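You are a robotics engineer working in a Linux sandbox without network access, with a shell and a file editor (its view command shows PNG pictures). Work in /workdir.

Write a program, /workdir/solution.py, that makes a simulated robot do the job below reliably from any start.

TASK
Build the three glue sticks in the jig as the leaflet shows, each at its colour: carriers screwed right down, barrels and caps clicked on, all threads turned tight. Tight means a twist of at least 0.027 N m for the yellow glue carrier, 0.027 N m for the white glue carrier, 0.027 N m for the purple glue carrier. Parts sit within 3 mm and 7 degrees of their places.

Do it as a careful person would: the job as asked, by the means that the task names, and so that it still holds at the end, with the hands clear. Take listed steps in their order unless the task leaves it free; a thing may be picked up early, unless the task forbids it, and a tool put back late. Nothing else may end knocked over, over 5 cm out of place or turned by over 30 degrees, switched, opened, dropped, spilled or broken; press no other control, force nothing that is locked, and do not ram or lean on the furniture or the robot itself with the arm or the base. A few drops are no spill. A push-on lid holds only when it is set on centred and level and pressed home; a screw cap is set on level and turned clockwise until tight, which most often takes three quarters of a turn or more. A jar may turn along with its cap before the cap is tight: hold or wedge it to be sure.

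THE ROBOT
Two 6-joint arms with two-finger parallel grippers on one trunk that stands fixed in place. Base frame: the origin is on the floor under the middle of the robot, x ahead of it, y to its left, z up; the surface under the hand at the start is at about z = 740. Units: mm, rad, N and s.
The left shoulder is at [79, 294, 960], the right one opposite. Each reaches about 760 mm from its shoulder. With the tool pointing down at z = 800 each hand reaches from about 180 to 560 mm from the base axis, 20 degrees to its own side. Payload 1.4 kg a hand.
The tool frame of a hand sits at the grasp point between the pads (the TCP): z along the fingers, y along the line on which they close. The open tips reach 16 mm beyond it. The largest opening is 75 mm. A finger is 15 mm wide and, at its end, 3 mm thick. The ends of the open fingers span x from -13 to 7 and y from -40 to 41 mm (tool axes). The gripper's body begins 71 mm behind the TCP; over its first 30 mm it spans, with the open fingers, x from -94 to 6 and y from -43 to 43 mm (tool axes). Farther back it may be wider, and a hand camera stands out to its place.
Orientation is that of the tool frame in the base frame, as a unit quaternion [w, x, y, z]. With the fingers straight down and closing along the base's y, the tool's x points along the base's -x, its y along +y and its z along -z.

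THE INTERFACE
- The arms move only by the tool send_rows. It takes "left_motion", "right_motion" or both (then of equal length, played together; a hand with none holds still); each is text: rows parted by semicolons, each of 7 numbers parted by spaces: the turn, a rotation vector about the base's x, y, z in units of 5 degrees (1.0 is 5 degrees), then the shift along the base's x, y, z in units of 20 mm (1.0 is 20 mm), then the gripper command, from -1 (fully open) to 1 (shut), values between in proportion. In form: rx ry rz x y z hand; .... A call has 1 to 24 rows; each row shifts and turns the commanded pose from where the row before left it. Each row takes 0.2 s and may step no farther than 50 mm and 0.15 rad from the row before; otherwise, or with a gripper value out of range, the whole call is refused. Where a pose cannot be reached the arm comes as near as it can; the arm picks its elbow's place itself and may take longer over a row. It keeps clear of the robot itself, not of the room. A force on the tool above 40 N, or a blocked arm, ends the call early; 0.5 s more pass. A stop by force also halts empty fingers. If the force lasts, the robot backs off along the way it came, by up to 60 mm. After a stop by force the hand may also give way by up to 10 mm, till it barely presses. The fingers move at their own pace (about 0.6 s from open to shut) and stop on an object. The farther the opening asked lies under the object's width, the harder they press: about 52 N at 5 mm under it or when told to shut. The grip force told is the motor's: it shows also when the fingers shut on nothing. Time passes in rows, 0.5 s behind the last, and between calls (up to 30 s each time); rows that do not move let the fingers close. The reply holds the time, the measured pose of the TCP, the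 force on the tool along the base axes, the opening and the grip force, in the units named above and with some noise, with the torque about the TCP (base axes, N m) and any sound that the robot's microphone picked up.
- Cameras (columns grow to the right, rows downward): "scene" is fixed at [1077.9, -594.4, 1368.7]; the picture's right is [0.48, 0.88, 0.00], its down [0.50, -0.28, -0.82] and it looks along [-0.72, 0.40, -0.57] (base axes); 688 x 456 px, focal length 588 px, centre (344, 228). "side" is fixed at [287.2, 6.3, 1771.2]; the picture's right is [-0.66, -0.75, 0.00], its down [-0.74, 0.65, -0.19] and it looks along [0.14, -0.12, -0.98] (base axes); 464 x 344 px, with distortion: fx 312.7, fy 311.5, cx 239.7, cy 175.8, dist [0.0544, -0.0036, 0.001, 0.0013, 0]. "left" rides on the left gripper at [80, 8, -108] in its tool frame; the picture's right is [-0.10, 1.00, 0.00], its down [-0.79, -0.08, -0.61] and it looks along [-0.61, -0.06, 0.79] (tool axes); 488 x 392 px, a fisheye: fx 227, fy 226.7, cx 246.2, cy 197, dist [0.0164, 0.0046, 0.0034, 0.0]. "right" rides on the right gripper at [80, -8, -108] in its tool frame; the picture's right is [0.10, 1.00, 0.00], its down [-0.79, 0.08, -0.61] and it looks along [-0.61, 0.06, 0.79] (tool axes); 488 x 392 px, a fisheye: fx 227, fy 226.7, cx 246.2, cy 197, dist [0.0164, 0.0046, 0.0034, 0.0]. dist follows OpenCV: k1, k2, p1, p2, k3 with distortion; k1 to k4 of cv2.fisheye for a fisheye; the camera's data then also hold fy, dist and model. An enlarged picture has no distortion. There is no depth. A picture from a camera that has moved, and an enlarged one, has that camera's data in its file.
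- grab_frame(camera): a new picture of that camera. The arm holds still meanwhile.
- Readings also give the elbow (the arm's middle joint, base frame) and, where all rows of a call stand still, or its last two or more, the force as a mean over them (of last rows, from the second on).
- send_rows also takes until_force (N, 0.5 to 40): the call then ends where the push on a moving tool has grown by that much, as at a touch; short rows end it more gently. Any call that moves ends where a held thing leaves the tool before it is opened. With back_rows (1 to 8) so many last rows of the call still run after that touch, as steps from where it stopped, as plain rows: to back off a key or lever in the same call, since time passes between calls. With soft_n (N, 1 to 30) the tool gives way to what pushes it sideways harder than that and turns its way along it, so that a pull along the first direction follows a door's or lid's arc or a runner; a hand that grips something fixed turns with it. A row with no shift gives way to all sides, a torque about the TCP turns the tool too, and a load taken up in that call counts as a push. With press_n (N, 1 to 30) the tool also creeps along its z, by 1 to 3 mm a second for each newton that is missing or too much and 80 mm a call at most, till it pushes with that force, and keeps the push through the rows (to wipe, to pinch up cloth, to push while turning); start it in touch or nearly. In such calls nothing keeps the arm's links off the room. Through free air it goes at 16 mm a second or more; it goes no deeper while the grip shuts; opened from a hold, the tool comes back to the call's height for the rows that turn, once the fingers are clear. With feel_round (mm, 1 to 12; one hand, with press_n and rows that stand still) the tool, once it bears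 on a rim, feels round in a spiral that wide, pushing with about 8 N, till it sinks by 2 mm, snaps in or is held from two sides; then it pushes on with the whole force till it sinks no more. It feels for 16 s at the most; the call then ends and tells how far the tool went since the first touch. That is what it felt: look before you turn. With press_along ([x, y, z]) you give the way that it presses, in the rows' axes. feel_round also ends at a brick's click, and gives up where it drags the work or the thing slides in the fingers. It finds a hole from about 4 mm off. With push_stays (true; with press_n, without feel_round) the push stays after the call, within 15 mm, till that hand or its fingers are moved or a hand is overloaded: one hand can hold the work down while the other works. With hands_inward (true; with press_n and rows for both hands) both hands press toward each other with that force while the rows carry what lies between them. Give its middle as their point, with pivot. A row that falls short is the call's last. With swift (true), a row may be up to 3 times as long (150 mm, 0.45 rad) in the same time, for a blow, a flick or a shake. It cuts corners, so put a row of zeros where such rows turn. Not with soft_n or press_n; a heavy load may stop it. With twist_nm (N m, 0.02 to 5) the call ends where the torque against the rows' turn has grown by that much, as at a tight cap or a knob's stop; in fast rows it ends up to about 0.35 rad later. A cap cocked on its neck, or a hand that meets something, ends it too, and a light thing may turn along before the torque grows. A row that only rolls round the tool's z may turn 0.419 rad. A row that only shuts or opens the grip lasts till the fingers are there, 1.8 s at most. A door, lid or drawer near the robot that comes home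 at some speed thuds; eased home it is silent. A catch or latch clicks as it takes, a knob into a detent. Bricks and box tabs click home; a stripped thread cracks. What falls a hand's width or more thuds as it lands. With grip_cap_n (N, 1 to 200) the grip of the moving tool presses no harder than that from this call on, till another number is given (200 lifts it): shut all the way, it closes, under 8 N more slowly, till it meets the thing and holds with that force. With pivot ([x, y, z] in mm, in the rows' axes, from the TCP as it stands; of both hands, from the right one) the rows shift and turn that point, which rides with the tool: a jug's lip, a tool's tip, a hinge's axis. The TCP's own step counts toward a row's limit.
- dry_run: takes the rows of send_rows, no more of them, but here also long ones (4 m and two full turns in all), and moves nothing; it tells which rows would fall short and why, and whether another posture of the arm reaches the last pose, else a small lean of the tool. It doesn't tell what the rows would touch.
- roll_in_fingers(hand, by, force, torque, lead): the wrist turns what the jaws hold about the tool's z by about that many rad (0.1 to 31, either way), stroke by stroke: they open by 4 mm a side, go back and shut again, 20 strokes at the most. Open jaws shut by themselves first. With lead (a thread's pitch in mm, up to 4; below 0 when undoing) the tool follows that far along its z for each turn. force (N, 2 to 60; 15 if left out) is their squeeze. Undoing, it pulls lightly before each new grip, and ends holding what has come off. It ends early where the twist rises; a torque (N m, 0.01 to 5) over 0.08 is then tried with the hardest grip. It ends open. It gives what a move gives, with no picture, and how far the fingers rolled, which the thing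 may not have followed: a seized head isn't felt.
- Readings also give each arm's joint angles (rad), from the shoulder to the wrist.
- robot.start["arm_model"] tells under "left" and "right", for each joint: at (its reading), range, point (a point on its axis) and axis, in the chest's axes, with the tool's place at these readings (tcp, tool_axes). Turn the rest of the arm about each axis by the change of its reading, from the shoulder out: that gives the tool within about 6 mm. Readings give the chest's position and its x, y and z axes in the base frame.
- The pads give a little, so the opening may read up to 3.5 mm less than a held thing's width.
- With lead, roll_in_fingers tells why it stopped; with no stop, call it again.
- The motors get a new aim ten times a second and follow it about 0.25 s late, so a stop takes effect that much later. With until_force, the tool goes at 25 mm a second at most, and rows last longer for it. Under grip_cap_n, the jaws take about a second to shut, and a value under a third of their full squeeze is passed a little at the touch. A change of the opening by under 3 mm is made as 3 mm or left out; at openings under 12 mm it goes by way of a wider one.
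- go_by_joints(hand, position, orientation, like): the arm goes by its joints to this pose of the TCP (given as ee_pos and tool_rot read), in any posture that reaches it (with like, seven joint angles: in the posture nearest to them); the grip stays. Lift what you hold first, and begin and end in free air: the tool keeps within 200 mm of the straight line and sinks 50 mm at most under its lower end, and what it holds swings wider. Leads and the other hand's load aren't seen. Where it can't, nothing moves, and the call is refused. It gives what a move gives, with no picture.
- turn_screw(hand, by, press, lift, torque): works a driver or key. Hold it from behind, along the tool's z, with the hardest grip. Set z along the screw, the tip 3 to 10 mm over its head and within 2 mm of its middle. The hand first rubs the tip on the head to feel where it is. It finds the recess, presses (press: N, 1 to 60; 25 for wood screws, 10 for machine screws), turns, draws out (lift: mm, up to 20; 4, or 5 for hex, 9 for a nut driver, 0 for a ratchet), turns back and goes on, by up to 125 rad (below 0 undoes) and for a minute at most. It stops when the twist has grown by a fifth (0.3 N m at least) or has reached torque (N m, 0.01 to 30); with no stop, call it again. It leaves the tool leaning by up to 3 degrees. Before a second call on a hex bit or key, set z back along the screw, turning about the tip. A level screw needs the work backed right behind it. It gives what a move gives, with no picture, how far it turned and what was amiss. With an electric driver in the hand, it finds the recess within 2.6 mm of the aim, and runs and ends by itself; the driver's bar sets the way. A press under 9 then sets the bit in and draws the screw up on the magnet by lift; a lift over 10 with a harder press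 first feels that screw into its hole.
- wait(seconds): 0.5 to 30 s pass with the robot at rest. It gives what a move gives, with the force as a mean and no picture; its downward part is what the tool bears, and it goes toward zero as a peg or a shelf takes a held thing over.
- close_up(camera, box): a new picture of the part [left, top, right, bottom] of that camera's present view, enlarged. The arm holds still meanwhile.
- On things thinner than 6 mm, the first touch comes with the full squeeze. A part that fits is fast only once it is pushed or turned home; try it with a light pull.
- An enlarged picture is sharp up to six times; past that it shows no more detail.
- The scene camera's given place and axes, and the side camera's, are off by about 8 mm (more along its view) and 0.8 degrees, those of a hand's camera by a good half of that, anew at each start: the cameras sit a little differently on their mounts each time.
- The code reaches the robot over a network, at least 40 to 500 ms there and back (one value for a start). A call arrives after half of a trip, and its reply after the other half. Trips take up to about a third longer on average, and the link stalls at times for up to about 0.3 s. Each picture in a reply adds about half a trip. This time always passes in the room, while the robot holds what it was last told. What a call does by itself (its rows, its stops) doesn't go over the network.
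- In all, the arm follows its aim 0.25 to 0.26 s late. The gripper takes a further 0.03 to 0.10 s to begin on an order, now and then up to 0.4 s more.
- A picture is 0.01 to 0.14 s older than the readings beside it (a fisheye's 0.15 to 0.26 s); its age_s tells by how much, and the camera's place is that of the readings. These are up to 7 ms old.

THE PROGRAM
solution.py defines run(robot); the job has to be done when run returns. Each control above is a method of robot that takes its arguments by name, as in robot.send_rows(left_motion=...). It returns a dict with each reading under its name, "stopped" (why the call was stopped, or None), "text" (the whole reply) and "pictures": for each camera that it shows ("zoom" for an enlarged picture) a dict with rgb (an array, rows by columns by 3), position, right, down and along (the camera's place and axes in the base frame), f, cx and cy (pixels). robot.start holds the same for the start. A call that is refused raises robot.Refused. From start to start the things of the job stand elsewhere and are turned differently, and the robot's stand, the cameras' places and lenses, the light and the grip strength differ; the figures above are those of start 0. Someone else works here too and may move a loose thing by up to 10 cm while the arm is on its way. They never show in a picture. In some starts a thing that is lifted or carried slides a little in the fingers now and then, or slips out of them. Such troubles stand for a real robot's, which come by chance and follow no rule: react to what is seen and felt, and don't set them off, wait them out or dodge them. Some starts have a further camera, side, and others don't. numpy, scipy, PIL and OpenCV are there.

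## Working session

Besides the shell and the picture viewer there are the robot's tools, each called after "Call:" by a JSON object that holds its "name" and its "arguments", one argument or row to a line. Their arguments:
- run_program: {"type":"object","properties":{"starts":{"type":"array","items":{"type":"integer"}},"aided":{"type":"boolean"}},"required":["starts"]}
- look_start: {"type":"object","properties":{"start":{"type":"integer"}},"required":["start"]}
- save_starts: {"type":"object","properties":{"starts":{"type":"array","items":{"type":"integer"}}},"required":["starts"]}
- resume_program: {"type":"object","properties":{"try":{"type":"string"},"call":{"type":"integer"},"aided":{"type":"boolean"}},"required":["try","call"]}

Start 0 reads:
time_s: 0.0
left_ee_pos: [337.5, 205.4, 959.2]
left_tool_rot: [0.0, 0.002, 1.0, 0.002]
left_ft_force: [-0.2, 0.7, 0.1]
left_torque: [0.0, 0.01, -0.02]
left_opening: 75.0
left_finger_force: 0.1
left_joint angles: [0.288, 0.243, 0.0, 1.635, 1.264, 1.574, 0.284]
left_elbow: [140.0, 275.9, 1215.9]
right_ee_pos: [277.7, -437.9, 1016.1]
right_tool_rot: [0.0, 0.002, 1.0, -0.005]
right_ft_force: [-0.2, -0.3, 0.1]
right_torque: [-0.04, -0.02, -0.01]
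right_opening: 75.0
right_finger_force: 0.1
right_joint angles: [-0.48, 0.094, 0.0, 1.583, 1.459, 1.58, -0.476]
right_elbow: [100.1, -320.9, 1223.0]
chest position: [-0.1, 0.1, 960.0]
chest axes: [[1.0, -0.0004, 0.0], [0.0004, 1.0, 0.0], [0.0, 0.0, 1.0]]
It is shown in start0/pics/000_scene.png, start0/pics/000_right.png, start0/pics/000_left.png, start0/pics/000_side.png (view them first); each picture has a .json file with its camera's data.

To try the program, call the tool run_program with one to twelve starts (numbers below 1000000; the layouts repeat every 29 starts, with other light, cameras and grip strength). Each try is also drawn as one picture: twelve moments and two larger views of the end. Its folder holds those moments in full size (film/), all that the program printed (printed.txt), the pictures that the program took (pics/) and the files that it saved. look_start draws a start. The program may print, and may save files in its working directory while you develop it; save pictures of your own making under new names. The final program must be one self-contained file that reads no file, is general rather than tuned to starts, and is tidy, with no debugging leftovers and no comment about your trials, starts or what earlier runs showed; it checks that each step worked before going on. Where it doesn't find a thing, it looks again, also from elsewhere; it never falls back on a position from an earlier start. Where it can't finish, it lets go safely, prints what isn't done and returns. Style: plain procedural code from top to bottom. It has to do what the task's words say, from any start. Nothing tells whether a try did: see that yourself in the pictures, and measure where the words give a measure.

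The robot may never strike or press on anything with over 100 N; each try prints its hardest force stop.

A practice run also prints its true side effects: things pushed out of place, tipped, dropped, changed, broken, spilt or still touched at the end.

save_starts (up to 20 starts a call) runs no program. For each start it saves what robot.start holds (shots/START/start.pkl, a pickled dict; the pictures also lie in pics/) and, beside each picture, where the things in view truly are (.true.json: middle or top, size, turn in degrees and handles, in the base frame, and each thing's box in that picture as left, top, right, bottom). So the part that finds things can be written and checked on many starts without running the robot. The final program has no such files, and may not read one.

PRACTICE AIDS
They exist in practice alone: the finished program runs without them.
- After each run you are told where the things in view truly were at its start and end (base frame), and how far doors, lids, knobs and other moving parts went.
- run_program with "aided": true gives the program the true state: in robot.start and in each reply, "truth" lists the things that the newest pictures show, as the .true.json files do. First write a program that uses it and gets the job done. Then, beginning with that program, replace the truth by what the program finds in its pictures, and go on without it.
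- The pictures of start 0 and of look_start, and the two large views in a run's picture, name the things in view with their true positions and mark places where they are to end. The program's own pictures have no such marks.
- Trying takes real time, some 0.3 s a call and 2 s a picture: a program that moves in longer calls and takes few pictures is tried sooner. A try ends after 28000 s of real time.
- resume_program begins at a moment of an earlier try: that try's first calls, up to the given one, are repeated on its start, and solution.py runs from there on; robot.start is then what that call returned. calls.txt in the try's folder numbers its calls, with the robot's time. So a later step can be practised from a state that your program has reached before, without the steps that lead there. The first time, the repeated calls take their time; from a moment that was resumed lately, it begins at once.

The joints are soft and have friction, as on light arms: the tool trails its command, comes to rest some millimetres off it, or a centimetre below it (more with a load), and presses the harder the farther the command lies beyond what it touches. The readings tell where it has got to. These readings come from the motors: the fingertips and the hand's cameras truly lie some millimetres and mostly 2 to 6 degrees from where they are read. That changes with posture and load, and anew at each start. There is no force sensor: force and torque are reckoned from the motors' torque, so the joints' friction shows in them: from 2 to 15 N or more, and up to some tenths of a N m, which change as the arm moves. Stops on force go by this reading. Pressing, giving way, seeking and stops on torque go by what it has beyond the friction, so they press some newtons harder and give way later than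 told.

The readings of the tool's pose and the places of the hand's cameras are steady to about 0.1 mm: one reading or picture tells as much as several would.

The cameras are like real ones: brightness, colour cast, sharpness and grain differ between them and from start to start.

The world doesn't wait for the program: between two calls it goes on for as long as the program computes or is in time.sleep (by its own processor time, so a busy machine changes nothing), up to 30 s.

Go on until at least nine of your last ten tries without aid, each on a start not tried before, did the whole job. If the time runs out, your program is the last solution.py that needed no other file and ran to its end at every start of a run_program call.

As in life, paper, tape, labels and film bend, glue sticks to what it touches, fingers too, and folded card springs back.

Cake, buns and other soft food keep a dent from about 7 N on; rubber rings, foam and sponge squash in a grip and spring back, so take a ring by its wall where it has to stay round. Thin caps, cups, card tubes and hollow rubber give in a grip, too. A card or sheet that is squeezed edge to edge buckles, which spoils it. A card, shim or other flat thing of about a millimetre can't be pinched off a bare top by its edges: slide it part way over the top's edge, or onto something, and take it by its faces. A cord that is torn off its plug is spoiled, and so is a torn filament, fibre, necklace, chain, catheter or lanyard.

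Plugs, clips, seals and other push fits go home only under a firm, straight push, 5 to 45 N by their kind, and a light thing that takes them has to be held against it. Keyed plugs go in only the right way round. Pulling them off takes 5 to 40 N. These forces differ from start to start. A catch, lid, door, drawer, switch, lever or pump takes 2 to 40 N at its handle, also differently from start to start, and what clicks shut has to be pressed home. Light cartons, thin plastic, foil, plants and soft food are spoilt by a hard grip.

```bash
cd /workdir; ls -laR . | head -50; for f in start0/pics/*.json; do echo $f; cat $f; echo; done; nproc; free -g; python3 -V
```

```text
.:
total 16
drwxr-xr-x  4 agent agent 4096 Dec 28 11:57 .
drwxr-xr-x 22 root  root  4096 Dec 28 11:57 ..
drwxr-xr-x  2 agent agent 4096 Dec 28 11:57 pics
drwxr-xr-x  3 agent agent 4096 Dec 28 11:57 start0

./pics:
total 8
drwxr-xr-x 2 agent agent 4096 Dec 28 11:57 .
drwxr-xr-x 4 agent agent 4096 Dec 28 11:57 ..

./start0:
total 12
drwxr-xr-x 3 agent agent 4096 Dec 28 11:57 .
drwxr-xr-x 4 agent agent 4096 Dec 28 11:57 ..
drwxr-xr-x 2 agent agent 4096 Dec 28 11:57 pics

./start0/pics:
total 1320
drwxr-xr-x 2 agent agent   4096 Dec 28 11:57 .
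drwxr-xr-x 3 agent agent   4096 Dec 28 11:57 ..
-rw-r--r-- 1 agent agent    268 Jan  1  1970 000_left.json
-rw-r--r-- 1 agent agent 285976 Jan  1  1970 000_left.png
-rw-r--r-- 1 agent agent    270 Jan  1  1970 000_right.json
-rw-r--r-- 1 agent agent 313905 Jan  1  1970 000_right.png
-rw-r--r-- 1 agent agent    197 Jan  1  1970 000_scene.json
-rw-r--r-- 1 agent agent 453666 Jan  1  1970 000_scene.png
-rw-r--r-- 1 agent agent    270 Jan  1  1970 000_side.json
-rw-r--r-- 1 agent agent 267708 Jan  1  1970 000_side.png
start0/pics/000_left.json
{"position": [257.9, 213.8, 1066.0], "right": [0.1013, 0.9948, 0.0028], "down": [0.7872, -0.082, 0.6111], "along": [0.6082, -0.0597, -0.7915], "f": 227.0, "cx": 246.2, "cy": 197.0, "fy": 226.7, "dist": [0.0164, 0.0046, 0.0034, 0.0], "model": "fisheye", "age_s": 0.176}
start0/pics/000_right.json
{"position": [198.1, -444.5, 1123.8], "right": [-0.0943, 0.9955, -0.0106], "down": [0.7879, 0.0811, 0.6105], "along": [0.6086, 0.0492, -0.7919], "f": 227.0, "cx": 246.2, "cy": 197.0, "fy": 226.7, "dist": [0.0164, 0.0046, 0.0034, 0.0], "model": "fisheye", "age_s": 0.195}
start0/pics/000_scene.json
{"position": [1077.9, -594.4, 1368.7], "right": [0.4839, 0.8751, 0.0], "down": [0.5025, -0.2779, -0.8187], "along": [-0.7165, 0.3962, -0.5742], "f": 588.0, "cx": 344.0, "cy": 228.0, "age_s": 0.079}
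start0/pics/000_side.json
{"position": [287.2, 6.3, 1771.2], "right": [-0.6615, -0.75, 0.0], "down": [-0.7365, 0.6496, -0.1885], "along": [0.1414, -0.1247, -0.9821], "f": 312.7, "cx": 239.7, "cy": 175.8, "fy": 311.5, "dist": [0.0544, -0.0036, 0.001, 0.0013, 0], "model": "radial", "age_s": 0.095}
2
               total        used        free      shared  buff/cache   available
Mem:               3           0           3           0           0           3
Swap:              0           0           0
Python 3.13.15
```

View /workdir/start0/pics/000_scene.png

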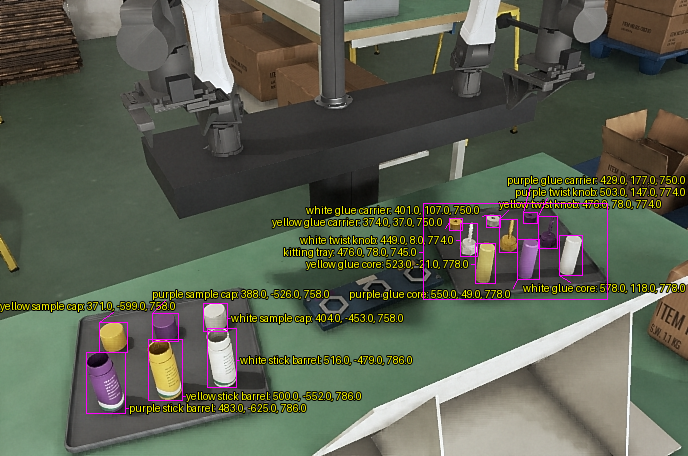

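View /workdir/start0/pics/000_right.png

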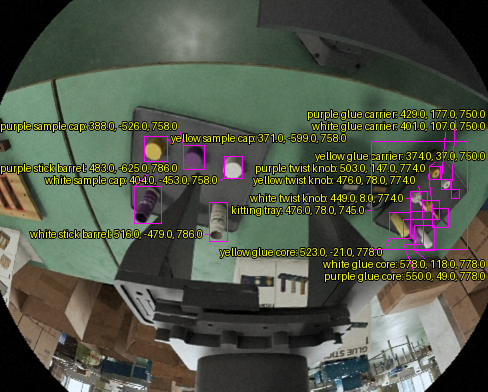

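View /workdir/start0/pics/000_left.png

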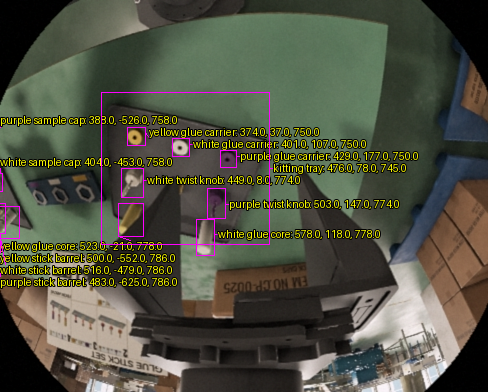

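View /workdir/start0/pics/000_side.png

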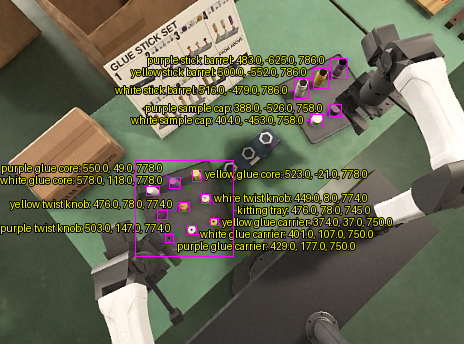

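Call:
{"name": "save_starts", "arguments": {
  "starts": [0,1,2,3,4,5,6,7,8,9,10,11,12,13,14,15,16,17,18,19]
}}

```text
shots/0: start.pkl, pics/000_scene.true.json, pics/000_right.true.json, pics/000_left.true.json, pics/000_side.true.json
shots/1: start.pkl, pics/000_scene.true.json, pics/000_right.true.json, pics/000_left.true.json, pics/000_side.true.json
shots/2: start.pkl, pics/000_scene.true.json, pics/000_right.true.json, pics/000_left.true.json, pics/000_side.true.json
shots/3: start.pkl, pics/000_scene.true.json, pics/000_right.true.json, pics/000_left.true.json, pics/000_side.true.json
shots/4: start.pkl, pics/000_scene.true.json, pics/000_right.true.json, pics/000_left.true.json, pics/000_side.true.json
shots/5: start.pkl, pics/000_scene.true.json, pics/000_right.true.json, pics/000_left.true.json, pics/000_side.true.json
shots/6: start.pkl, pics/000_scene.true.json, pics/000_right.true.json, pics/000_left.true.json, pics/000_side.true.json
shots/7: start.pkl, pics/000_scene.true.json, pics/000_right.true.json, pics/000_left.true.json, pics/000_side.true.json
shots/8: start.pkl, pics/000_scene.true.json, pics/000_right.true.json, pics/000_left.true.json, pics/000_side.true.json
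shots/9: start.pkl, pics/000_scene.true.json, pics/000_right.true.json, pics/000_left.true.json, pics/000_side.true.json
shots/10: start.pkl, pics/000_scene.true.json, pics/000_right.true.json, pics/000_left.true.json, pics/000_side.true.json
shots/11: start.pkl, pics/000_scene.true.json, pics/000_right.true.json, pics/000_left.true.json, pics/000_side.true.json
shots/12: start.pkl, pics/000_scene.true.json, pics/000_right.true.json, pics/000_left.true.json, pics/000_side.true.json
shots/13: start.pkl, pics/000_scene.true.json, pics/000_right.true.json, pics/000_left.true.json, pics/000_side.true.json
shots/14: start.pkl, pics/000_scene.true.json, pics/000_right.true.json, pics/000_left.true.json, pics/000_side.true.json
shots/15: start.pkl, pics/000_scene.true.json, pics/000_right.true.json, pics/000_left.true.json, pics/000_side.true.json
shots/16: start.pkl, pics/000_scene.true.json, pics/000_right.true.json, pics/000_left.true.json, pics/000_side.true.json
shots/17: start.pkl, pics/000_scene.true.json, pics/000_right.true.json, pics/000_left.true.json, pics/000_side.true.json
shots/18: start.pkl, pics/000_scene.true.json, pics/000_right.true.json, pics/000_left.true.json, pics/000_side.true.json
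shots/19: start.pkl, pics/000_scene.true.json, pics/000_right.true.json, pics/000_left.true.json, pics/000_side.true.json
```

Call:
{"name": "look_start", "arguments": {
  "start": 1
}}

```text
time_s: 0.0
left_ee_pos: [333.4, 269.0, 959.3]
left_tool_rot: [-0.003, 0.001, 1.0, -0.002]
left_ft_force: [0.3, 0.3, 0.3]
left_torque: [0.0, 0.01, 0.04]
left_opening: 74.9
left_finger_force: 0.1
left_joint angles: [0.094, 0.185, 0.0, 1.705, 1.257, 1.566, 0.094]
left_elbow: [128.0, 292.9, 1219.0]
right_ee_pos: [299.3, -399.8, 958.7]
right_tool_rot: [0.0, 0.001, 1.0, -0.004]
right_ft_force: [0.0, -0.4, 0.8]
right_torque: [-0.04, 0.01, -0.01]
right_opening: 74.9
right_finger_force: 0.1
right_joint angles: [-0.333, 0.108, 0.0, 1.796, 1.236, 1.58, -0.332]
right_elbow: [106.0, -316.0, 1221.9]
chest position: [0.1, 0.0, 960.0]
chest axes: [[1.0, -0.0004, 0.0], [0.0004, 1.0, 0.0], [0.0, 0.0, 1.0]]
pictures: runs/002_start1/pics/000_scene.png, runs/002_start1/pics/000_right.png, runs/002_start1/pics/000_left.png, runs/002_start1/pics/000_side.png
```

```bash
cd /workdir; ls shots/0 shots/0/pics pics; cat shots/0/pics/000_scene.true.json; echo; python3 -c "
import pickle
d=pickle.load(open('shots/0/start.pkl','rb'))
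for k,v in d.items():
    if k=='pictures':
        for c,p in v.items(): print(c,{a:(b if a!='rgb' else b.shape) for a,b in p.items()})
    else: print(k,repr(v))
"
```

```text
pics:

shots/0:
pics
start.pkl

shots/0/pics:
000_left.json
000_left.png
000_left.true.json
000_right.json
000_right.png
000_right.true.json
000_scene.json
000_scene.png
000_scene.true.json
000_side.json
000_side.png
000_side.true.json
{"time_s": 0.0, "things": [{"name": "yellow twist knob", "centre": [476.0, 78.0, 774.0], "size": [27.0, 31.0, 61.0], "yaw": -111.0, "tilt": 0, "foot_top_z": [744.0, 805.0], "box": [499, 219, 517, 252]}, {"name": "yellow glue core", "centre": [523.0, -21.0, 778.0], "size": [24.0, 24.0, 68.0], "yaw": -111.0, "tilt": 0, "foot_top_z": [744.0, 812.0], "box": [475, 243, 495, 283]}, {"name": "white twist knob", "centre": [449.0, 8.0, 774.0], "size": [27.0, 31.0, 61.0], "yaw": -111.0, "tilt": 0, "foot_top_z": [744.0, 805.0], "box": [460, 223, 477, 256]}, {"name": "white glue core", "centre": [578.0, 118.0, 778.0], "size": [24.0, 24.0, 68.0], "yaw": -111.0, "tilt": 0, "foot_top_z": [744.0, 812.0], "box": [559, 235, 582, 275]}, {"name": "purple twist knob", "centre": [503.0, 147.0, 774.0], "size": [27.0, 31.0, 61.0], "yaw": -111.0, "tilt": 0, "foot_top_z": [744.0, 805.0], "box": [538, 216, 557, 248]}, {"name": "purple glue core", "centre": [550.0, 49.0, 778.0], "size": [24.0, 24.0, 68.0], "yaw": -111.0, "tilt": 0, "foot_top_z": [744.0, 812.0], "box": [517, 239, 539, 279]}, {"name": "yellow glue carrier", "centre": [374.0, 37.0, 750.0], "size": [25.0, 25.0, 12.0], "yaw": -111.0, "tilt": 0, "foot_top_z": [744.0, 756.0], "box": [449, 218, 462, 230]}, {"name": "yellow stick barrel", "centre": [500.0, -552.0, 786.0], "size": [31.0, 31.0, 84.0], "yaw": -103.0, "tilt": 0, "foot_top_z":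 [744.0, 828.0], "box": [148, 339, 182, 400]}, {"name": "yellow sample cap", "centre": [371.0, -599.0, 758.0], "size": [33.0, 33.0, 29.0], "yaw": -103.0, "tilt": 0, "foot_top_z": [744.0, 773.0], "box": [99, 322, 127, 352]}, {"name": "white glue carrier", "centre": [401.0, 107.0, 750.0], "size": [25.0, 25.0, 12.0], "yaw": -111.0, "tilt": 0, "foot_top_z": [744.0, 756.0], "box": [486, 215, 500, 227]}, {"name": "white stick barrel", "centre": [516.0, -479.0, 786.0], "size": [31.0, 31.0, 84.0], "yaw": -103.0, "tilt": 0, "foot_top_z": [744.0, 828.0], "box": [207, 328, 236, 387]}, {"name": "white sample cap", "centre": [404.0, -453.0, 758.0], "size": [33.0, 33.0, 29.0], "yaw": -103.0, "tilt": 0, "foot_top_z": [744.0, 773.0], "box": [203, 303, 227, 331]}, {"name": "purple glue carrier", "centre": [429.0, 177.0, 750.0], "size": [25.0, 25.0, 12.0], "yaw": -111.0, "tilt": 0, "foot_top_z": [744.0, 756.0], "box": [523, 212, 537, 223]}, {"name": "purple stick barrel", "centre": [483.0, -625.0, 786.0], "size": [31.0, 31.0, 84.0], "yaw": -103.0, "tilt": 0, "foot_top_z": [744.0, 828.0], "box": [86, 352, 125, 413]}, {"name": "purple sample cap", "centre": [388.0, -526.0, 758.0], "size": [33.0, 33.0, 29.0], "yaw": -103.0, "tilt": 0, "foot_top_z": [744.0, 773.0], "box": [152, 313, 178, 341]}, {"name": "kitting tray", "centre": [476.0, 78.0, 745.0], "size": [260.0, 250.0, 11.0], "yaw": -111.0, "tilt": 0, "foot_top_z": [740.0, 751.0], "box": [423, 203, 607, 299]}]}
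stopped None
text 'time_s: 0.0\nleft_ee_pos: [337.5, 205.4, 959.2]\nleft_tool_rot: [0.0, 0.002, 1.0, 0.002]\nleft_ft_force: [-0.2, 0.7, 0.1]\nleft_torque: [0.0, 0.01, -0.02]\nleft_opening: 75.0\nleft_finger_force: 0.1\nleft_joint angles: [0.288, 0.243, 0.0, 1.635, 1.264, 1.574, 0.284]\nleft_elbow: [140.0, 275.9, 1215.9]\nright_ee_pos: [277.7, -437.9, 1016.1]\nright_tool_rot: [0.0, 0.002, 1.0, -0.005]\nright_ft_force: [-0.2, -0.3, 0.1]\nright_torque: [-0.04, -0.02, -0.01]\nright_opening: 75.0\nright_finger_force: 0.1\nright_joint angles: [-0.48, 0.094, 0.0, 1.583, 1.459, 1.58, -0.476]\nright_elbow: [100.1, -320.9, 1223.0]\nchest position: [-0.1, 0.1, 960.0]\nchest axes: [[1.0, -0.0004, 0.0], [0.0004, 1.0, 0.0], [0.0, 0.0, 1.0]]'
time_s 0.0
left_ee_pos [337.5, 205.4, 959.2]
left_tool_rot [0.0, 0.002, 1.0, 0.002]
left_ft_force [-0.2, 0.7, 0.1]
left_torque [0.0, 0.01, -0.02]
left_opening 75.0
left_finger_force 0.1
left_joint angles [0.288, 0.243, 0.0, 1.635, 1.264, 1.574, 0.284]
left_elbow [140.0, 275.9, 1215.9]
right_ee_pos [277.7, -437.9, 1016.1]
right_tool_rot [0.0, 0.002, 1.0, -0.005]
right_ft_force [-0.2, -0.3, 0.1]
right_torque [-0.04, -0.02, -0.01]
right_opening 75.0
right_finger_force 0.1
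right_joint angles [-0.48, 0.094, 0.0, 1.583, 1.459, 1.58, -0.476]
right_elbow [100.1, -320.9, 1223.0]
chest position [-0.1, 0.1, 960.0]
chest axes [[1.0, -0.0004, 0.0], [0.0004, 1.0, 0.0], [0.0, 0.0, 1.0]]
scene {'position': array([1077.9, -594.4, 1368.7]), 'right': array([0.4839, 0.8751, 0.    ]), 'down': array([ 0.5025, -0.2779, -0.8187]), 'along': array([-0.7165,  0.3962, -0.5742]), 'f': 588.0, 'cx': 344.0, 'cy': 228.0, 'age_s': 0.079, 'rgb': (456, 688, 3)}
right {'position': array([ 198.1, -444.5, 1123.8]), 'right': array([-0.0943,  0.9955, -0.0106]), 'down': array([0.7879, 0.0811, 0.6105]), 'along': array([ 0.6086,  0.0492, -0.7919]), 'f': 227.0, 'cx': 246.2, 'cy': 197.0, 'fy': 226.7, 'dist': array([0.0164, 0.0046, 0.0034, 0.    ]), 'model': 'fisheye', 'age_s': 0.195, 'rgb': (392, 488, 3)}
left {'position': array([ 257.9,  213.8, 1066. ]), 'right': array([0.1013, 0.9948, 0.0028]), 'down': array([ 0.7872, -0.082 ,  0.6111]), 'along': array([ 0.6082, -0.0597, -0.7915]), 'f': 227.0, 'cx': 246.2, 'cy': 197.0, 'fy': 226.7, 'dist': array([0.0164, 0.0046, 0.0034, 0.    ]), 'model': 'fisheye', 'age_s': 0.176, 'rgb': (392, 488, 3)}
side {'position': array([ 287.2,    6.3, 1771.2]), 'right': array([-0.6615, -0.75  ,  0.    ]), 'down': array([-0.7365,  0.6496, -0.1885]), 'along': array([ 0.1414, -0.1247, -0.9821]), 'f': 312.7, 'cx': 239.7, 'cy': 175.8, 'fy': 311.5, 'dist': array([ 0.0544, -0.0036,  0.001 ,  0.0013,  0.    ]), 'model': 'radial', 'age_s': 0.095, 'rgb': (344, 464, 3)}
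arm_model {'left': {'at': [0.28798, 0.24312, 0.0, 1.63468, 1.26414, 1.57376, 0.28431], 'range': [[-2.58309, 3.01942], [-1.53589, 2.05949], [0.0, 0.0], [0.03491, 3.05433], [-1.53589, 1.53589], [0.03491, 3.10669], [-2.05949, 2.05949]], 'point': [[60.0, 300.0, -40.9], [79.2, 294.3, 0.0], [79.2, 294.3, 0.0], [140.1, 276.3, 256.2], [381.4, 204.8, 239.4], [419.3, 193.6, 165.4], [381.4, 204.9, 130.1]], 'axis': [[0.0, 0.0, -1.0], [0.284, 0.9588, 0.0], [0.0, 0.0, 0.0], [0.284, 0.9588, 0.0], [0.284, 0.9588, 0.0], [0.9588, -0.284, -0.0003], [-0.0006, -0.0029, 1.0]], 'slides': [False, False, False, False, False, False, False], 'tcp': [337.5, 205.4, -0.9], 'tool_axes': [[-1.0, 0.0036, -0.0006], [0.0036, 1.0, 0.0029], [0.0006, 0.0029, -1.0]]}, 'right': {'at': [-0.47979, 0.0939, 0.0, 1.58301, 1.45962, 1.58022, -0.47682], 'range': [[-2.58309, 3.01942], [-1.53589, 2.05949], [0.0, 0.0], [0.03491, 3.05433], [-1.53589, 1.53589], [0.03491, 3.10669], [-2.05949, 2.05949]], 'point': [[60.0, -300.0, -40.9], [77.8, -309.2, 0.0], [77.8, -309.2, 0.0], [99.7, -320.6, 262.8], [321.5, -436.0, 296.6], [356.8, -454.4, 222.8], [321.8, -436.6, 187.3]], 'axis': [[0.0, 0.0, 1.0], [0.4615, 0.8871, 0.0], [0.0, 0.0, 0.0], [0.4615, 0.8871, 0.0], [0.4615, 0.8871, 0.0], [-0.8871, 0.4615, -0.0051], [0.0002, -0.0106, -0.9999]], 'slides': [False, False, False, False, False, False, False], 'tcp': [277.8, -437.8, 56.3], 'tool_axes': [[-1.0, 0.003, -0.0002], [0.003, 0.9999, -0.0106], [0.0002, -0.0106, -0.9999]]}}
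```

Call:
{"name": "save_starts", "arguments": {
  "starts": [20,21,22,23,24,25,26,27,28,29,30,31,32,33,34,35,36,37,38,39]
}}

```text
shots/20: start.pkl, pics/000_scene.true.json, pics/000_right.true.json, pics/000_left.true.json, pics/000_side.true.json
shots/21: start.pkl, pics/000_scene.true.json, pics/000_right.true.json, pics/000_left.true.json, pics/000_side.true.json
shots/22: start.pkl, pics/000_scene.true.json, pics/000_right.true.json, pics/000_left.true.json, pics/000_side.true.json
shots/23: start.pkl, pics/000_scene.true.json, pics/000_right.true.json, pics/000_left.true.json, pics/000_side.true.json
shots/24: start.pkl, pics/000_scene.true.json, pics/000_right.true.json, pics/000_left.true.json, pics/000_side.true.json
shots/25: start.pkl, pics/000_scene.true.json, pics/000_right.true.json, pics/000_left.true.json, pics/000_side.true.json
shots/26: start.pkl, pics/000_scene.true.json, pics/000_right.true.json, pics/000_left.true.json, pics/000_side.true.json
shots/27: start.pkl, pics/000_scene.true.json, pics/000_right.true.json, pics/000_left.true.json, pics/000_side.true.json
shots/28: start.pkl, pics/000_scene.true.json, pics/000_right.true.json, pics/000_left.true.json, pics/000_side.true.json
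shots/29: start.pkl, pics/000_scene.true.json, pics/000_right.true.json, pics/000_left.true.json, pics/000_side.true.json
shots/30: start.pkl, pics/000_scene.true.json, pics/000_right.true.json, pics/000_left.true.json, pics/000_side.true.json
shots/31: start.pkl, pics/000_scene.true.json, pics/000_right.true.json, pics/000_left.true.json, pics/000_side.true.json
shots/32: start.pkl, pics/000_scene.true.json, pics/000_right.true.json, pics/000_left.true.json, pics/000_side.true.json
shots/33: start.pkl, pics/000_scene.true.json, pics/000_right.true.json, pics/000_left.true.json, pics/000_side.true.json
shots/34: start.pkl, pics/000_scene.true.json, pics/000_right.true.json, pics/000_left.true.json, pics/000_side.true.json
shots/35: start.pkl, pics/000_scene.true.json, pics/000_right.true.json, pics/000_left.true.json, pics/000_side.true.json
shots/36: start.pkl, pics/000_scene.true.json, pics/000_right.true.json, pics/000_left.true.json, pics/000_side.true.json
shots/37: start.pkl, pics/000_scene.true.json, pics/000_right.true.json, pics/000_left.true.json, pics/000_side.true.json
shots/38: start.pkl, pics/000_scene.true.json, pics/000_right.true.json, pics/000_left.true.json, pics/000_side.true.json
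shots/39: start.pkl, pics/000_scene.true.json, pics/000_right.true.json, pics/000_left.true.json, pics/000_side.true.json
```

View /workdir/runs/002_start1/pics/000_scene.png

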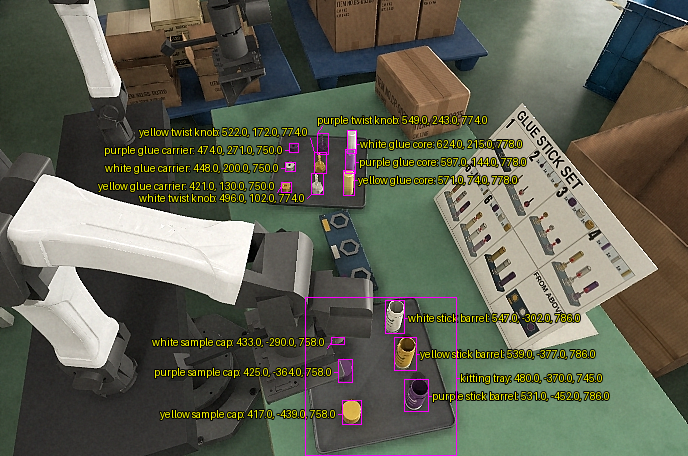

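```bash
cd /workdir; mkdir -p my; cat > my/sheet.py <<'E'
import pickle,numpy as np,cv2,sys,json
from PIL import Image
cam=sys.argv[1]; a=int(sys.argv[2]); b=int(sys.argv[3])
ims=[]
for s in range(a,b):
    d=pickle.load(open(f'shots/{s}/start.pkl','rb'))
    if cam not in d['pictures']: continue
    im=d['pictures'][cam]['rgb'].copy()
    im=cv2.resize(im,(int(im.shape[1]*400/im.shape[0]),400))
    cv2.putText(im,str(s),(5,25),0,0.9,(255,0,0),2)
    c=np.zeros((400,610,3),np.uint8); c[:,:min(610,im.shape[1])]=im[:,:610]
    ims.append(c)
while len(ims)%3: ims.append(np.zeros_like(ims[0]))
Image.fromarray(np.vstack([np.hstack(ims[i:i+3]) for i in range(0,len(ims),3)])).save(f'my/sheet_{cam}_{a}.png')
E
python3 my/sheet.py scene 0 12; python3 my/sheet.py scene 12 24; python3 my/sheet.py scene 24 36
python3 - <<'E'
import pickle,json,glob
for s in range(40):
    d=pickle.load(open(f'shots/{s}/start.pkl','rb'))
    T={}
    trays=[]
    for f in glob.glob(f'shots/{s}/pics/*.true.json'):
        for t in json.load(open(f))['things']:
            if 'tray' in t['name']:
                k=(t['centre'],t['yaw'])
                if k not in trays: trays.append(k)
            T[t['name']]=t
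    print(s,list(d['pictures']),[p['rgb'].shape[:2] for p in d['pictures'].values()],d['pictures']['scene']['position'],trays,len(T), d['left_ee_pos'],d['right_ee_pos'],d['chest position'])
print(T.keys())
E
```

```text
0 ['scene', 'right', 'left', 'side'] [(456, 688), (392, 488), (392, 488), (344, 464)] [1077.9 -594.4 1368.7] [([476.0, 78.0, 745.0], -111.0)] 16 [337.5, 205.4, 959.2] [277.7, -437.9, 1016.1] [-0.1, 0.1, 960.0]
1 ['scene', 'right', 'left', 'side'] [(456, 688), (392, 488), (392, 488), (344, 464)] [ 338.8 -643.8 1566.9] [([480.0, -370.0, 745.0], -96.0)] 16 [333.4, 269.0, 959.3] [299.3, -399.8, 958.7] [0.1, 0.0, 960.0]
2 ['scene', 'right', 'left', 'side'] [(456, 688), (392, 488), (392, 488), (344, 464)] [ 839.  -357.9 1575.9] [([401.0, -385.0, 745.0], -102.0)] 16 [304.6, 252.6, 959.1] [302.1, -387.5, 957.8] [0.1, -0.1, 960.0]
3 ['scene', 'right', 'left', 'side'] [(456, 688), (392, 488), (392, 488), (344, 464)] [ 642.3 -995.7 1930.6] [([465.0, 26.0, 745.0], -74.0)] 16 [314.9, 111.1, 986.0] [253.2, -473.9, 1007.5] [0.1, 0.1, 959.8]
4 ['scene', 'right', 'left', 'side'] [(456, 688), (392, 488), (392, 488), (344, 464)] [ 995.9 -587.6 1937.1] [([396.0, -468.0, 745.0], -89.0)] 16 [333.6, 308.1, 959.2] [303.9, -385.4, 957.6] [-0.1, 0.2, 960.1]
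5 ['scene', 'right', 'left', 'side'] [(456, 688), (392, 488), (392, 488), (344, 464)] [  58.4  939.9 1555.5] [([378.0, -416.0, 745.0], -111.0)] 16 [300.2, 255.7, 959.5] [303.5, -386.6, 958.3] [-0.0, 0.1, 960.0]
6 ['scene', 'right', 'left', 'side'] [(456, 688), (392, 488), (392, 488), (344, 464)] [ 809.4  451.  1501.3] [([468.0, -466.0, 745.0], -82.0)] 16 [314.1, 314.4, 958.9] [299.1, -393.8, 958.6] [-0.1, -0.1, 959.9]
7 ['scene', 'right', 'left', 'side'] [(456, 688), (392, 488), (392, 488), (344, 464)] [1171.1 -377.1 1466.2] [([491.0, 112.0, 745.0], -100.0)] 16 [350.2, 270.8, 982.6] [284.5, -428.4, 1003.9] [-0.1, -0.1, 960.1]
8 ['scene', 'right', 'left', 'side'] [(456, 688), (392, 488), (392, 488), (344, 464)] [ 985.3  161.  1527.1] [([479.0, -381.0, 745.0], -95.0)] 16 [296.3, 261.8, 1029.8] [297.2, -400.5, 958.0] [-0.1, 0.0, 960.0]
9 ['scene', 'right', 'left', 'side'] [(456, 688), (392, 488), (392, 488), (344, 464)] [ 618.6  575.3 1361.5] [([418.0, -407.0, 745.0], -75.0)] 16 [290.4, 268.7, 959.1] [306.7, -376.6, 956.8] [-0.1, -0.0, 960.0]
10 ['scene', 'right', 'left', 'side'] [(456, 688), (392, 488), (392, 488), (344, 464)] [ 890.5  220.5 1507.8] [([514.0, 17.0, 745.0], -113.0)] 16 [318.0, 101.6, 959.4] [256.6, -469.0, 1010.1] [0.0, 0.1, 960.0]
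11 ['scene', 'right', 'left', 'side'] [(456, 688), (392, 488), (392, 488), (344, 464)] [ 955.7 -472.3 1531.5] [([510.0, -415.0, 745.0], -88.0)] 16 [293.3, 300.0, 1005.5] [303.9, -381.9, 955.2] [0.1, 0.0, 959.9]
12 ['scene', 'right', 'left', 'side'] [(456, 688), (392, 488), (392, 488), (344, 464)] [ 917.5 -259.3 1617.8] [([387.0, -417.0, 745.0], -88.0)] 16 [286.5, 273.1, 958.6] [312.3, -356.4, 957.0] [-0.2, -0.0, 960.0]
13 ['scene', 'right', 'left', 'side'] [(456, 688), (392, 488), (392, 488), (344, 464)] [ -246.6 -1300.6  1795.8] [([453.0, -414.0, 745.0], -89.0)] 16 [340.5, 303.6, 959.3] [298.6, -394.3, 957.3] [0.2, -0.0, 960.2]
14 ['scene', 'right', 'left', 'side'] [(456, 688), (392, 488), (392, 488), (344, 464)] [ 233.2 -598.9 1625.3] [([541.0, 173.0, 745.0], -109.0)] 16 [329.8, 216.0, 959.1] [296.2, -401.7, 989.9] [0.2, 0.1, 959.9]
15 ['scene', 'right', 'left', 'side'] [(456, 688), (392, 488), (392, 488), (344, 464)] [ 404.  -699.4 1611.6] [([516.0, 172.0, 745.0], -86.0)] 16 [321.7, 228.7, 959.2] [293.8, -406.0, 957.1] [0.0, 0.1, 960.0]
16 ['scene', 'right', 'left', 'side'] [(456, 688), (392, 488), (392, 488), (344, 464)] [1060.2 -598.1 1463.3] [([481.0, -559.0, 745.0], -66.0)] 16 [258.8, 89.6, 1009.4] [252.4, -472.3, 1015.5] [-0.0, -0.0, 960.1]
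17 ['scene', 'right', 'left', 'side'] [(456, 688), (392, 488), (392, 488), (344, 464)] [ -113.9 -1089.7  1615.6] [([483.0, 76.0, 745.0], -104.0)] 16 [299.8, 145.9, 1026.8] [275.3, -439.1, 1013.4] [-0.1, -0.0, 960.1]
18 ['scene', 'right', 'left', 'side'] [(456, 688), (392, 488), (392, 488), (344, 464)] [ 129.  -794.1 1389.5] [([462.0, 161.0, 745.0], -91.0)] 16 [285.9, 273.5, 959.1] [296.1, -403.2, 979.5] [0.1, 0.1, 960.0]
19 ['scene', 'right', 'left', 'side'] [(456, 688), (392, 488), (392, 488), (344, 464)] [1240.  -639.6 1711.4] [([466.0, 165.0, 745.0], -93.0)] 16 [322.0, 227.8, 959.1] [297.4, -400.5, 958.2] [-0.1, 0.0, 960.0]
20 ['scene', 'right', 'left', 'side'] [(456, 688), (392, 488), (392, 488), (344, 464)] [ 943.9  -88.1 1613.3] [([408.0, -376.0, 745.0], -90.0)] 16 [264.5, 293.4, 1025.6] [308.4, -370.9, 955.9] [0.1, 0.1, 960.0]
21 ['scene', 'right', 'left', 'side'] [(456, 688), (392, 488), (392, 488), (344, 464)] [ 140.9   85.  1749.6] [([460.0, -403.0, 745.0], -101.0)] 16 [353.1, 244.8, 989.1] [299.3, -394.4, 957.2] [-0.2, 0.1, 960.1]
22 ['scene', 'right', 'left', 'side'] [(456, 688), (392, 488), (392, 488), (344, 464)] [  62.4 1183.8 1701.2] [([445.0, -522.0, 745.0], -83.0)] 16 [308.6, 127.4, 957.6] [271.5, -447.3, 957.7] [0.0, -0.0, 960.0]
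23 ['scene', 'right', 'left', 'side'] [(456, 688), (392, 488), (392, 488), (344, 464)] [ 203.4 -618.1 1638. ] [([468.0, 119.0, 745.0], -89.0)] 16 [354.1, 281.7, 959.0] [287.1, -421.2, 956.9] [-0.1, -0.0, 959.9]
24 ['scene', 'right', 'left', 'side'] [(456, 688), (392, 488), (392, 488), (344, 464)] [1083.4 -335.2 1486.9] [([479.0, 103.0, 745.0], -107.0)] 16 [352.2, 181.7, 959.1] [284.3, -429.7, 958.4] [0.2, 0.1, 960.0]
25 ['scene', 'right', 'left', 'side'] [(456, 688), (392, 488), (392, 488), (344, 464)] [1057.3 -274.7 1553.9] [([476.0, 83.0, 745.0], -64.0)] 16 [342.5, 198.7, 959.0] [271.9, -446.6, 959.2] [0.1, -0.1, 960.1]
26 ['scene', 'right', 'left', 'side'] [(456, 688), (392, 488), (392, 488), (344, 464)] [1051.1 -457.6 1544.4] [([497.0, 80.0, 745.0], -75.0)] 16 [345.0, 191.1, 959.7] [270.3, -449.0, 958.1] [0.0, -0.0, 960.0]
27 ['scene', 'right', 'left', 'side'] [(456, 688), (392, 488), (392, 488), (344, 464)] [ 440.1 -708.8 1595.7] [([447.0, 184.0, 745.0], -81.0)] 16 [290.0, 267.3, 959.4] [301.0, -394.8, 984.2] [0.0, 0.0, 960.0]
28 ['scene', 'right', 'left', 'side'] [(456, 688), (392, 488), (392, 488), (344, 464)] [-116.2  202.8 1417.5] [([506.0, 68.0, 745.0], -101.0)] 16 [353.8, 174.3, 959.3] [273.8, -445.8, 958.0] [-0.0, -0.1, 960.1]
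29 ['scene', 'right', 'left', 'side'] [(456, 688), (392, 488), (392, 488), (344, 464)] [ 969.3 -442.9 1572.9] [([476.0, 78.0, 745.0], -111.0)] 16 [325.1, 223.6, 981.2] [276.3, -436.7, 1006.9] [-0.1, 0.0, 960.2]
30 ['scene', 'right', 'left', 'side'] [(456, 688), (392, 488), (392, 488), (344, 464)] [ 906.5 -932.3 1670.7] [([480.0, -370.0, 745.0], -96.0)] 16 [323.2, 224.4, 986.8] [297.7, -398.7, 958.4] [0.0, 0.0, 959.9]
31 ['scene', 'right', 'left', 'side'] [(456, 688), (392, 488), (392, 488), (344, 464)] [ 751.   252.2 1592.6] [([391.0, 172.0, 745.0], -66.0)] 16 [293.5, 263.8, 959.0] [303.2, -388.5, 986.2] [0.1, 0.1, 960.1]
32 ['scene', 'right', 'left', 'side'] [(456, 688), (392, 488), (392, 488), (344, 464)] [ 403.6  342.5 1610.9] [([463.0, -587.0, 745.0], -107.0)] 16 [262.8, 72.5, 1015.9] [252.9, -475.6, 958.7] [0.1, 0.1, 959.9]
33 ['scene', 'right', 'left', 'side'] [(456, 688), (392, 488), (392, 488), (344, 464)] [-527.2 -687.1 1648.2] [([396.0, -468.0, 745.0], -89.0)] 16 [315.4, 339.1, 1001.8] [303.6, -385.5, 957.9] [0.0, 0.1, 960.0]
34 ['scene', 'right', 'left', 'side'] [(456, 688), (392, 488), (392, 488), (344, 464)] [ -665.7 -1094.9  1768.6] [([379.0, -416.0, 745.0], -111.0)] 16 [284.4, 312.9, 959.0] [302.4, -385.6, 983.2] [0.1, 0.1, 960.2]
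35 ['scene', 'right', 'left', 'side'] [(456, 688), (392, 488), (392, 488), (344, 464)] [ 797.5  492.5 1494.8] [([468.0, -466.0, 745.0], -82.0)] 16 [349.3, 338.4, 959.2] [300.2, -395.1, 958.6] [0.0, 0.1, 960.1]
36 ['scene', 'right', 'left', 'side'] [(456, 688), (392, 488), (392, 488), (344, 464)] [ 952.   375.4 1458.6] [([491.0, 112.0, 745.0], -100.0)] 16 [366.3, 269.3, 959.3] [282.8, -426.9, 987.0] [-0.1, -0.1, 960.1]
37 ['scene', 'right', 'left', 'side'] [(456, 688), (392, 488), (392, 488), (344, 464)] [ 659.1 -922.4 1762.1] [([479.0, -381.0, 745.0], -95.0)] 16 [307.1, 296.8, 959.1] [296.4, -399.9, 957.7] [-0.1, 0.0, 960.0]
38 ['scene', 'right', 'left', 'side'] [(456, 688), (392, 488), (392, 488), (344, 464)] [1143.2 -322.3 1815.2] [([418.0, -407.0, 745.0], -75.0)] 16 [293.4, 265.4, 959.0] [306.1, -376.5, 956.3] [0.1, -0.1, 960.0]
39 ['scene', 'right', 'left', 'side'] [(456, 688), (392, 488), (392, 488), (344, 464)] [ 223.  -816.8 1668.8] [([488.0, -593.0, 745.0], -94.0)] 16 [264.2, 454.0, 1011.6] [256.9, -471.1, 959.4] [-0.1, -0.1, 960.0]
dict_keys(['yellow twist knob', 'yellow glue core', 'white twist knob', 'white glue core', 'purple twist knob', 'purple glue core', 'yellow glue carrier', 'yellow stick barrel', 'yellow sample cap', 'white glue carrier', 'white stick barrel', 'white sample cap', 'purple glue carrier', 'purple stick barrel', 'purple sample cap', 'kitting tray'])
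```

View /workdir/my/sheet_scene_0.png

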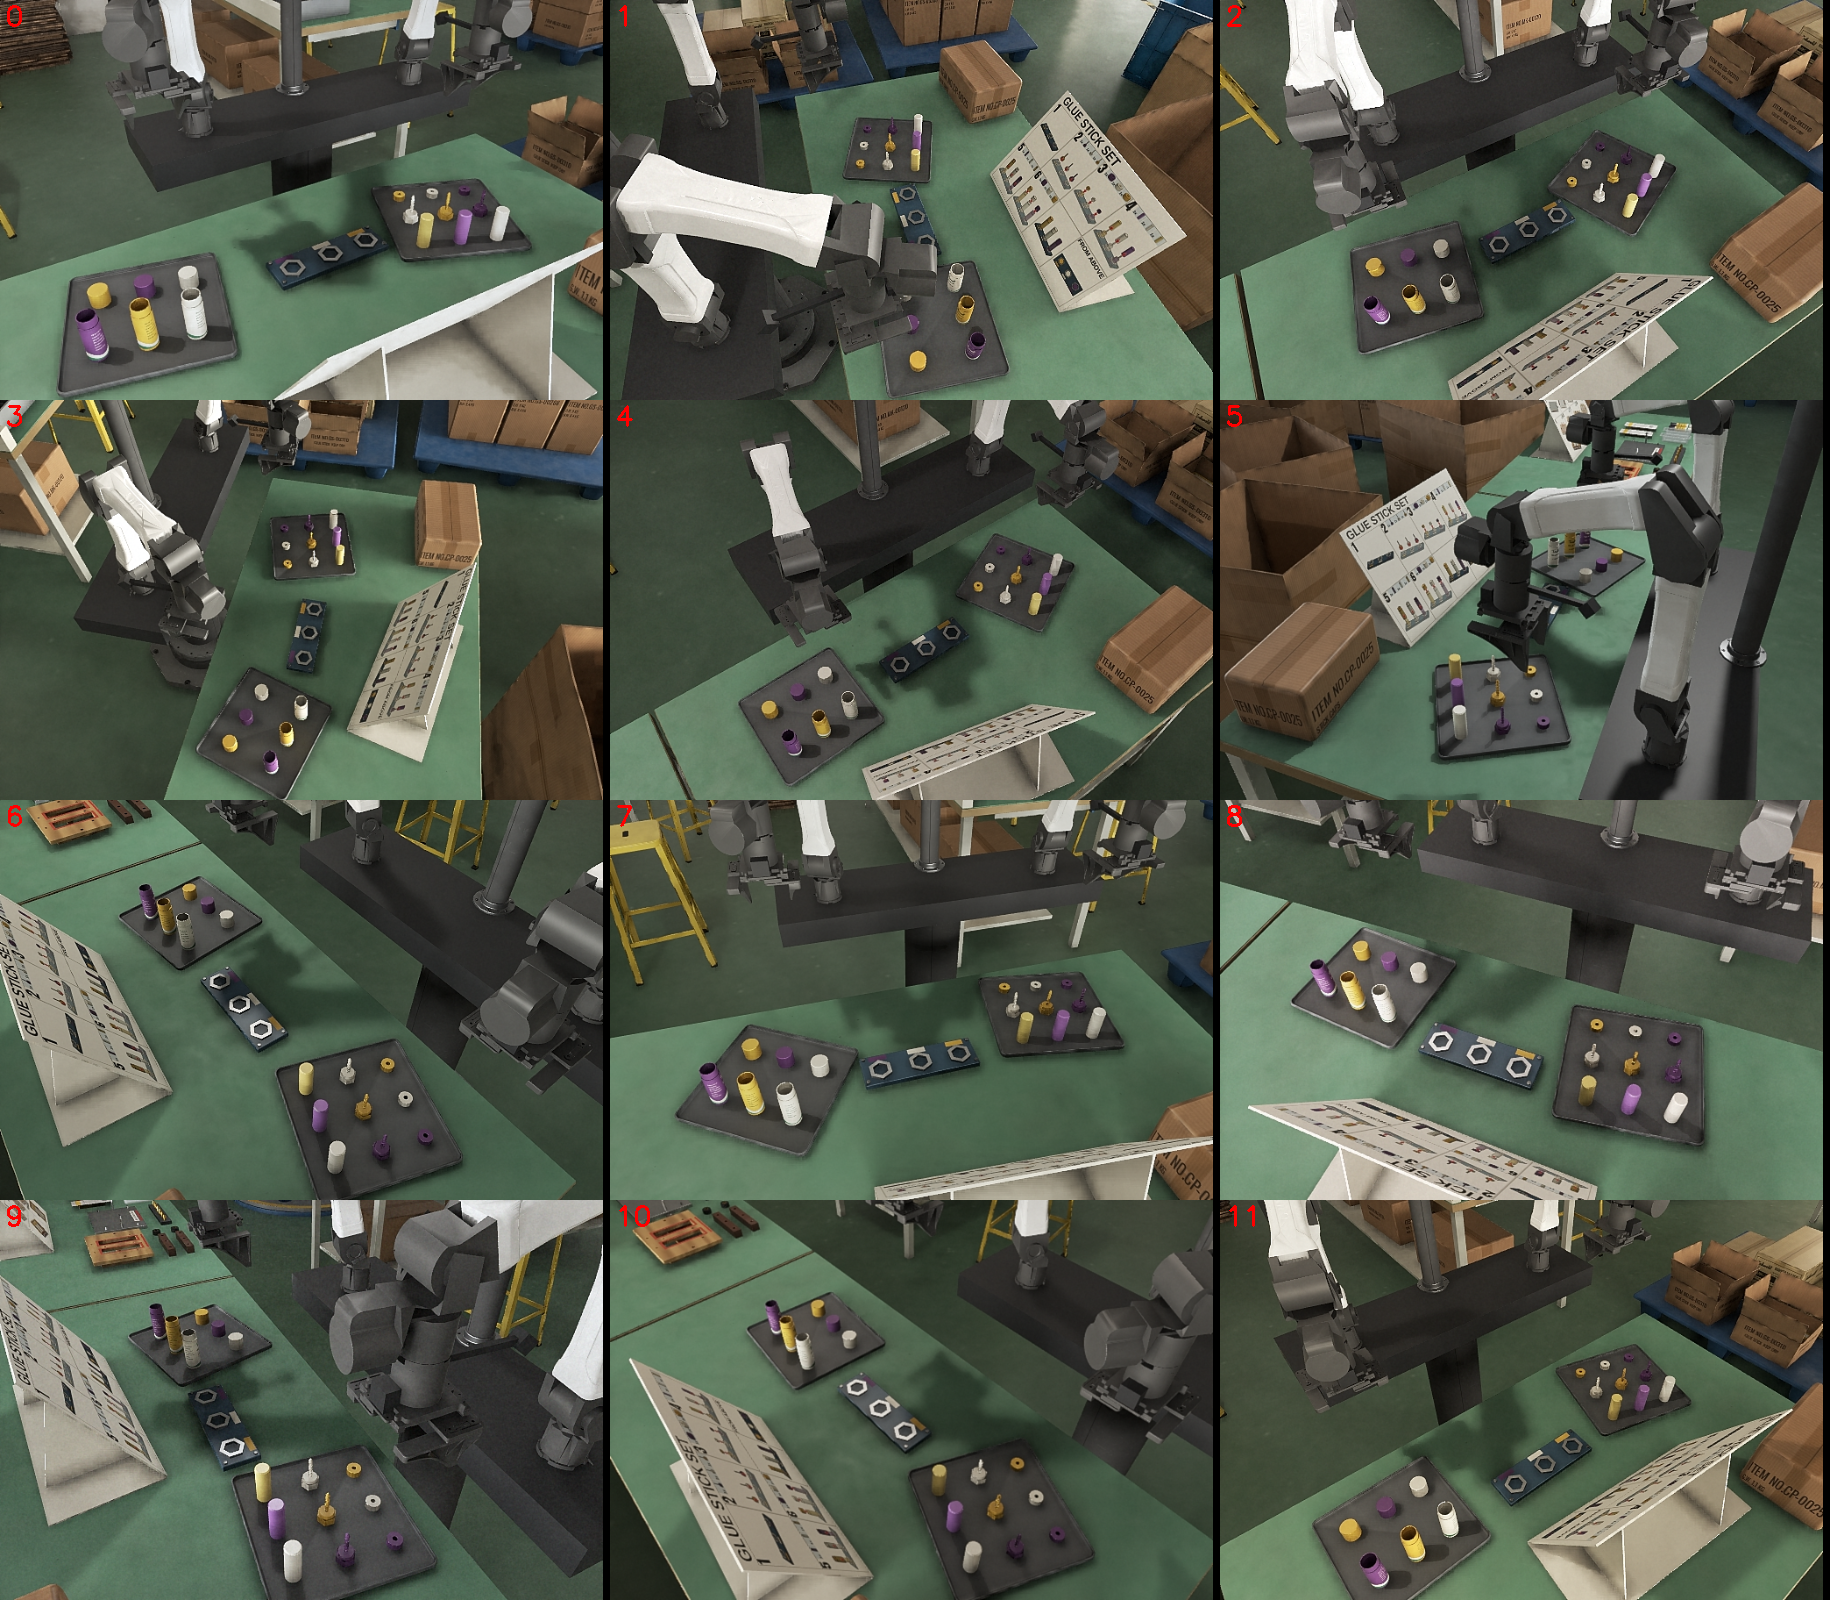

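```bash
cd /workdir; cat > solution.py <<'E'
import numpy as np
from PIL import Image
def run(robot):
    def z(cam,box,name):
        r=robot.close_up(camera=cam,box=box)
        p=r['pictures']['zoom']
        print(name,p['rgb'].shape,{k:v for k,v in p.items() if k!='rgb'}, r['time_s'] if 'time_s' in r else None, list(r))
        Image.fromarray(p['rgb']).save(name+'.png')
    z('side',[90,0,300,140],'leaf_side')
    z('scene',[430,100,660,350],'leaf')
    z('scene',[430,100,560,230],'leaf1')
    z('scene',[520,140,660,280],'leaf2')
    z('scene',[450,200,590,340],'leaf3')
    z('scene',[270,120,380,210],'tray')
    z('scene',[300,200,400,290],'jig')
    z('scene',[330,290,450,440],'tray2')
    print(robot.start['truth'] if 'truth' in robot.start else None)
    print([a for a in dir(robot) if not a.startswith('_')])
E
```

```text
(no output)
```

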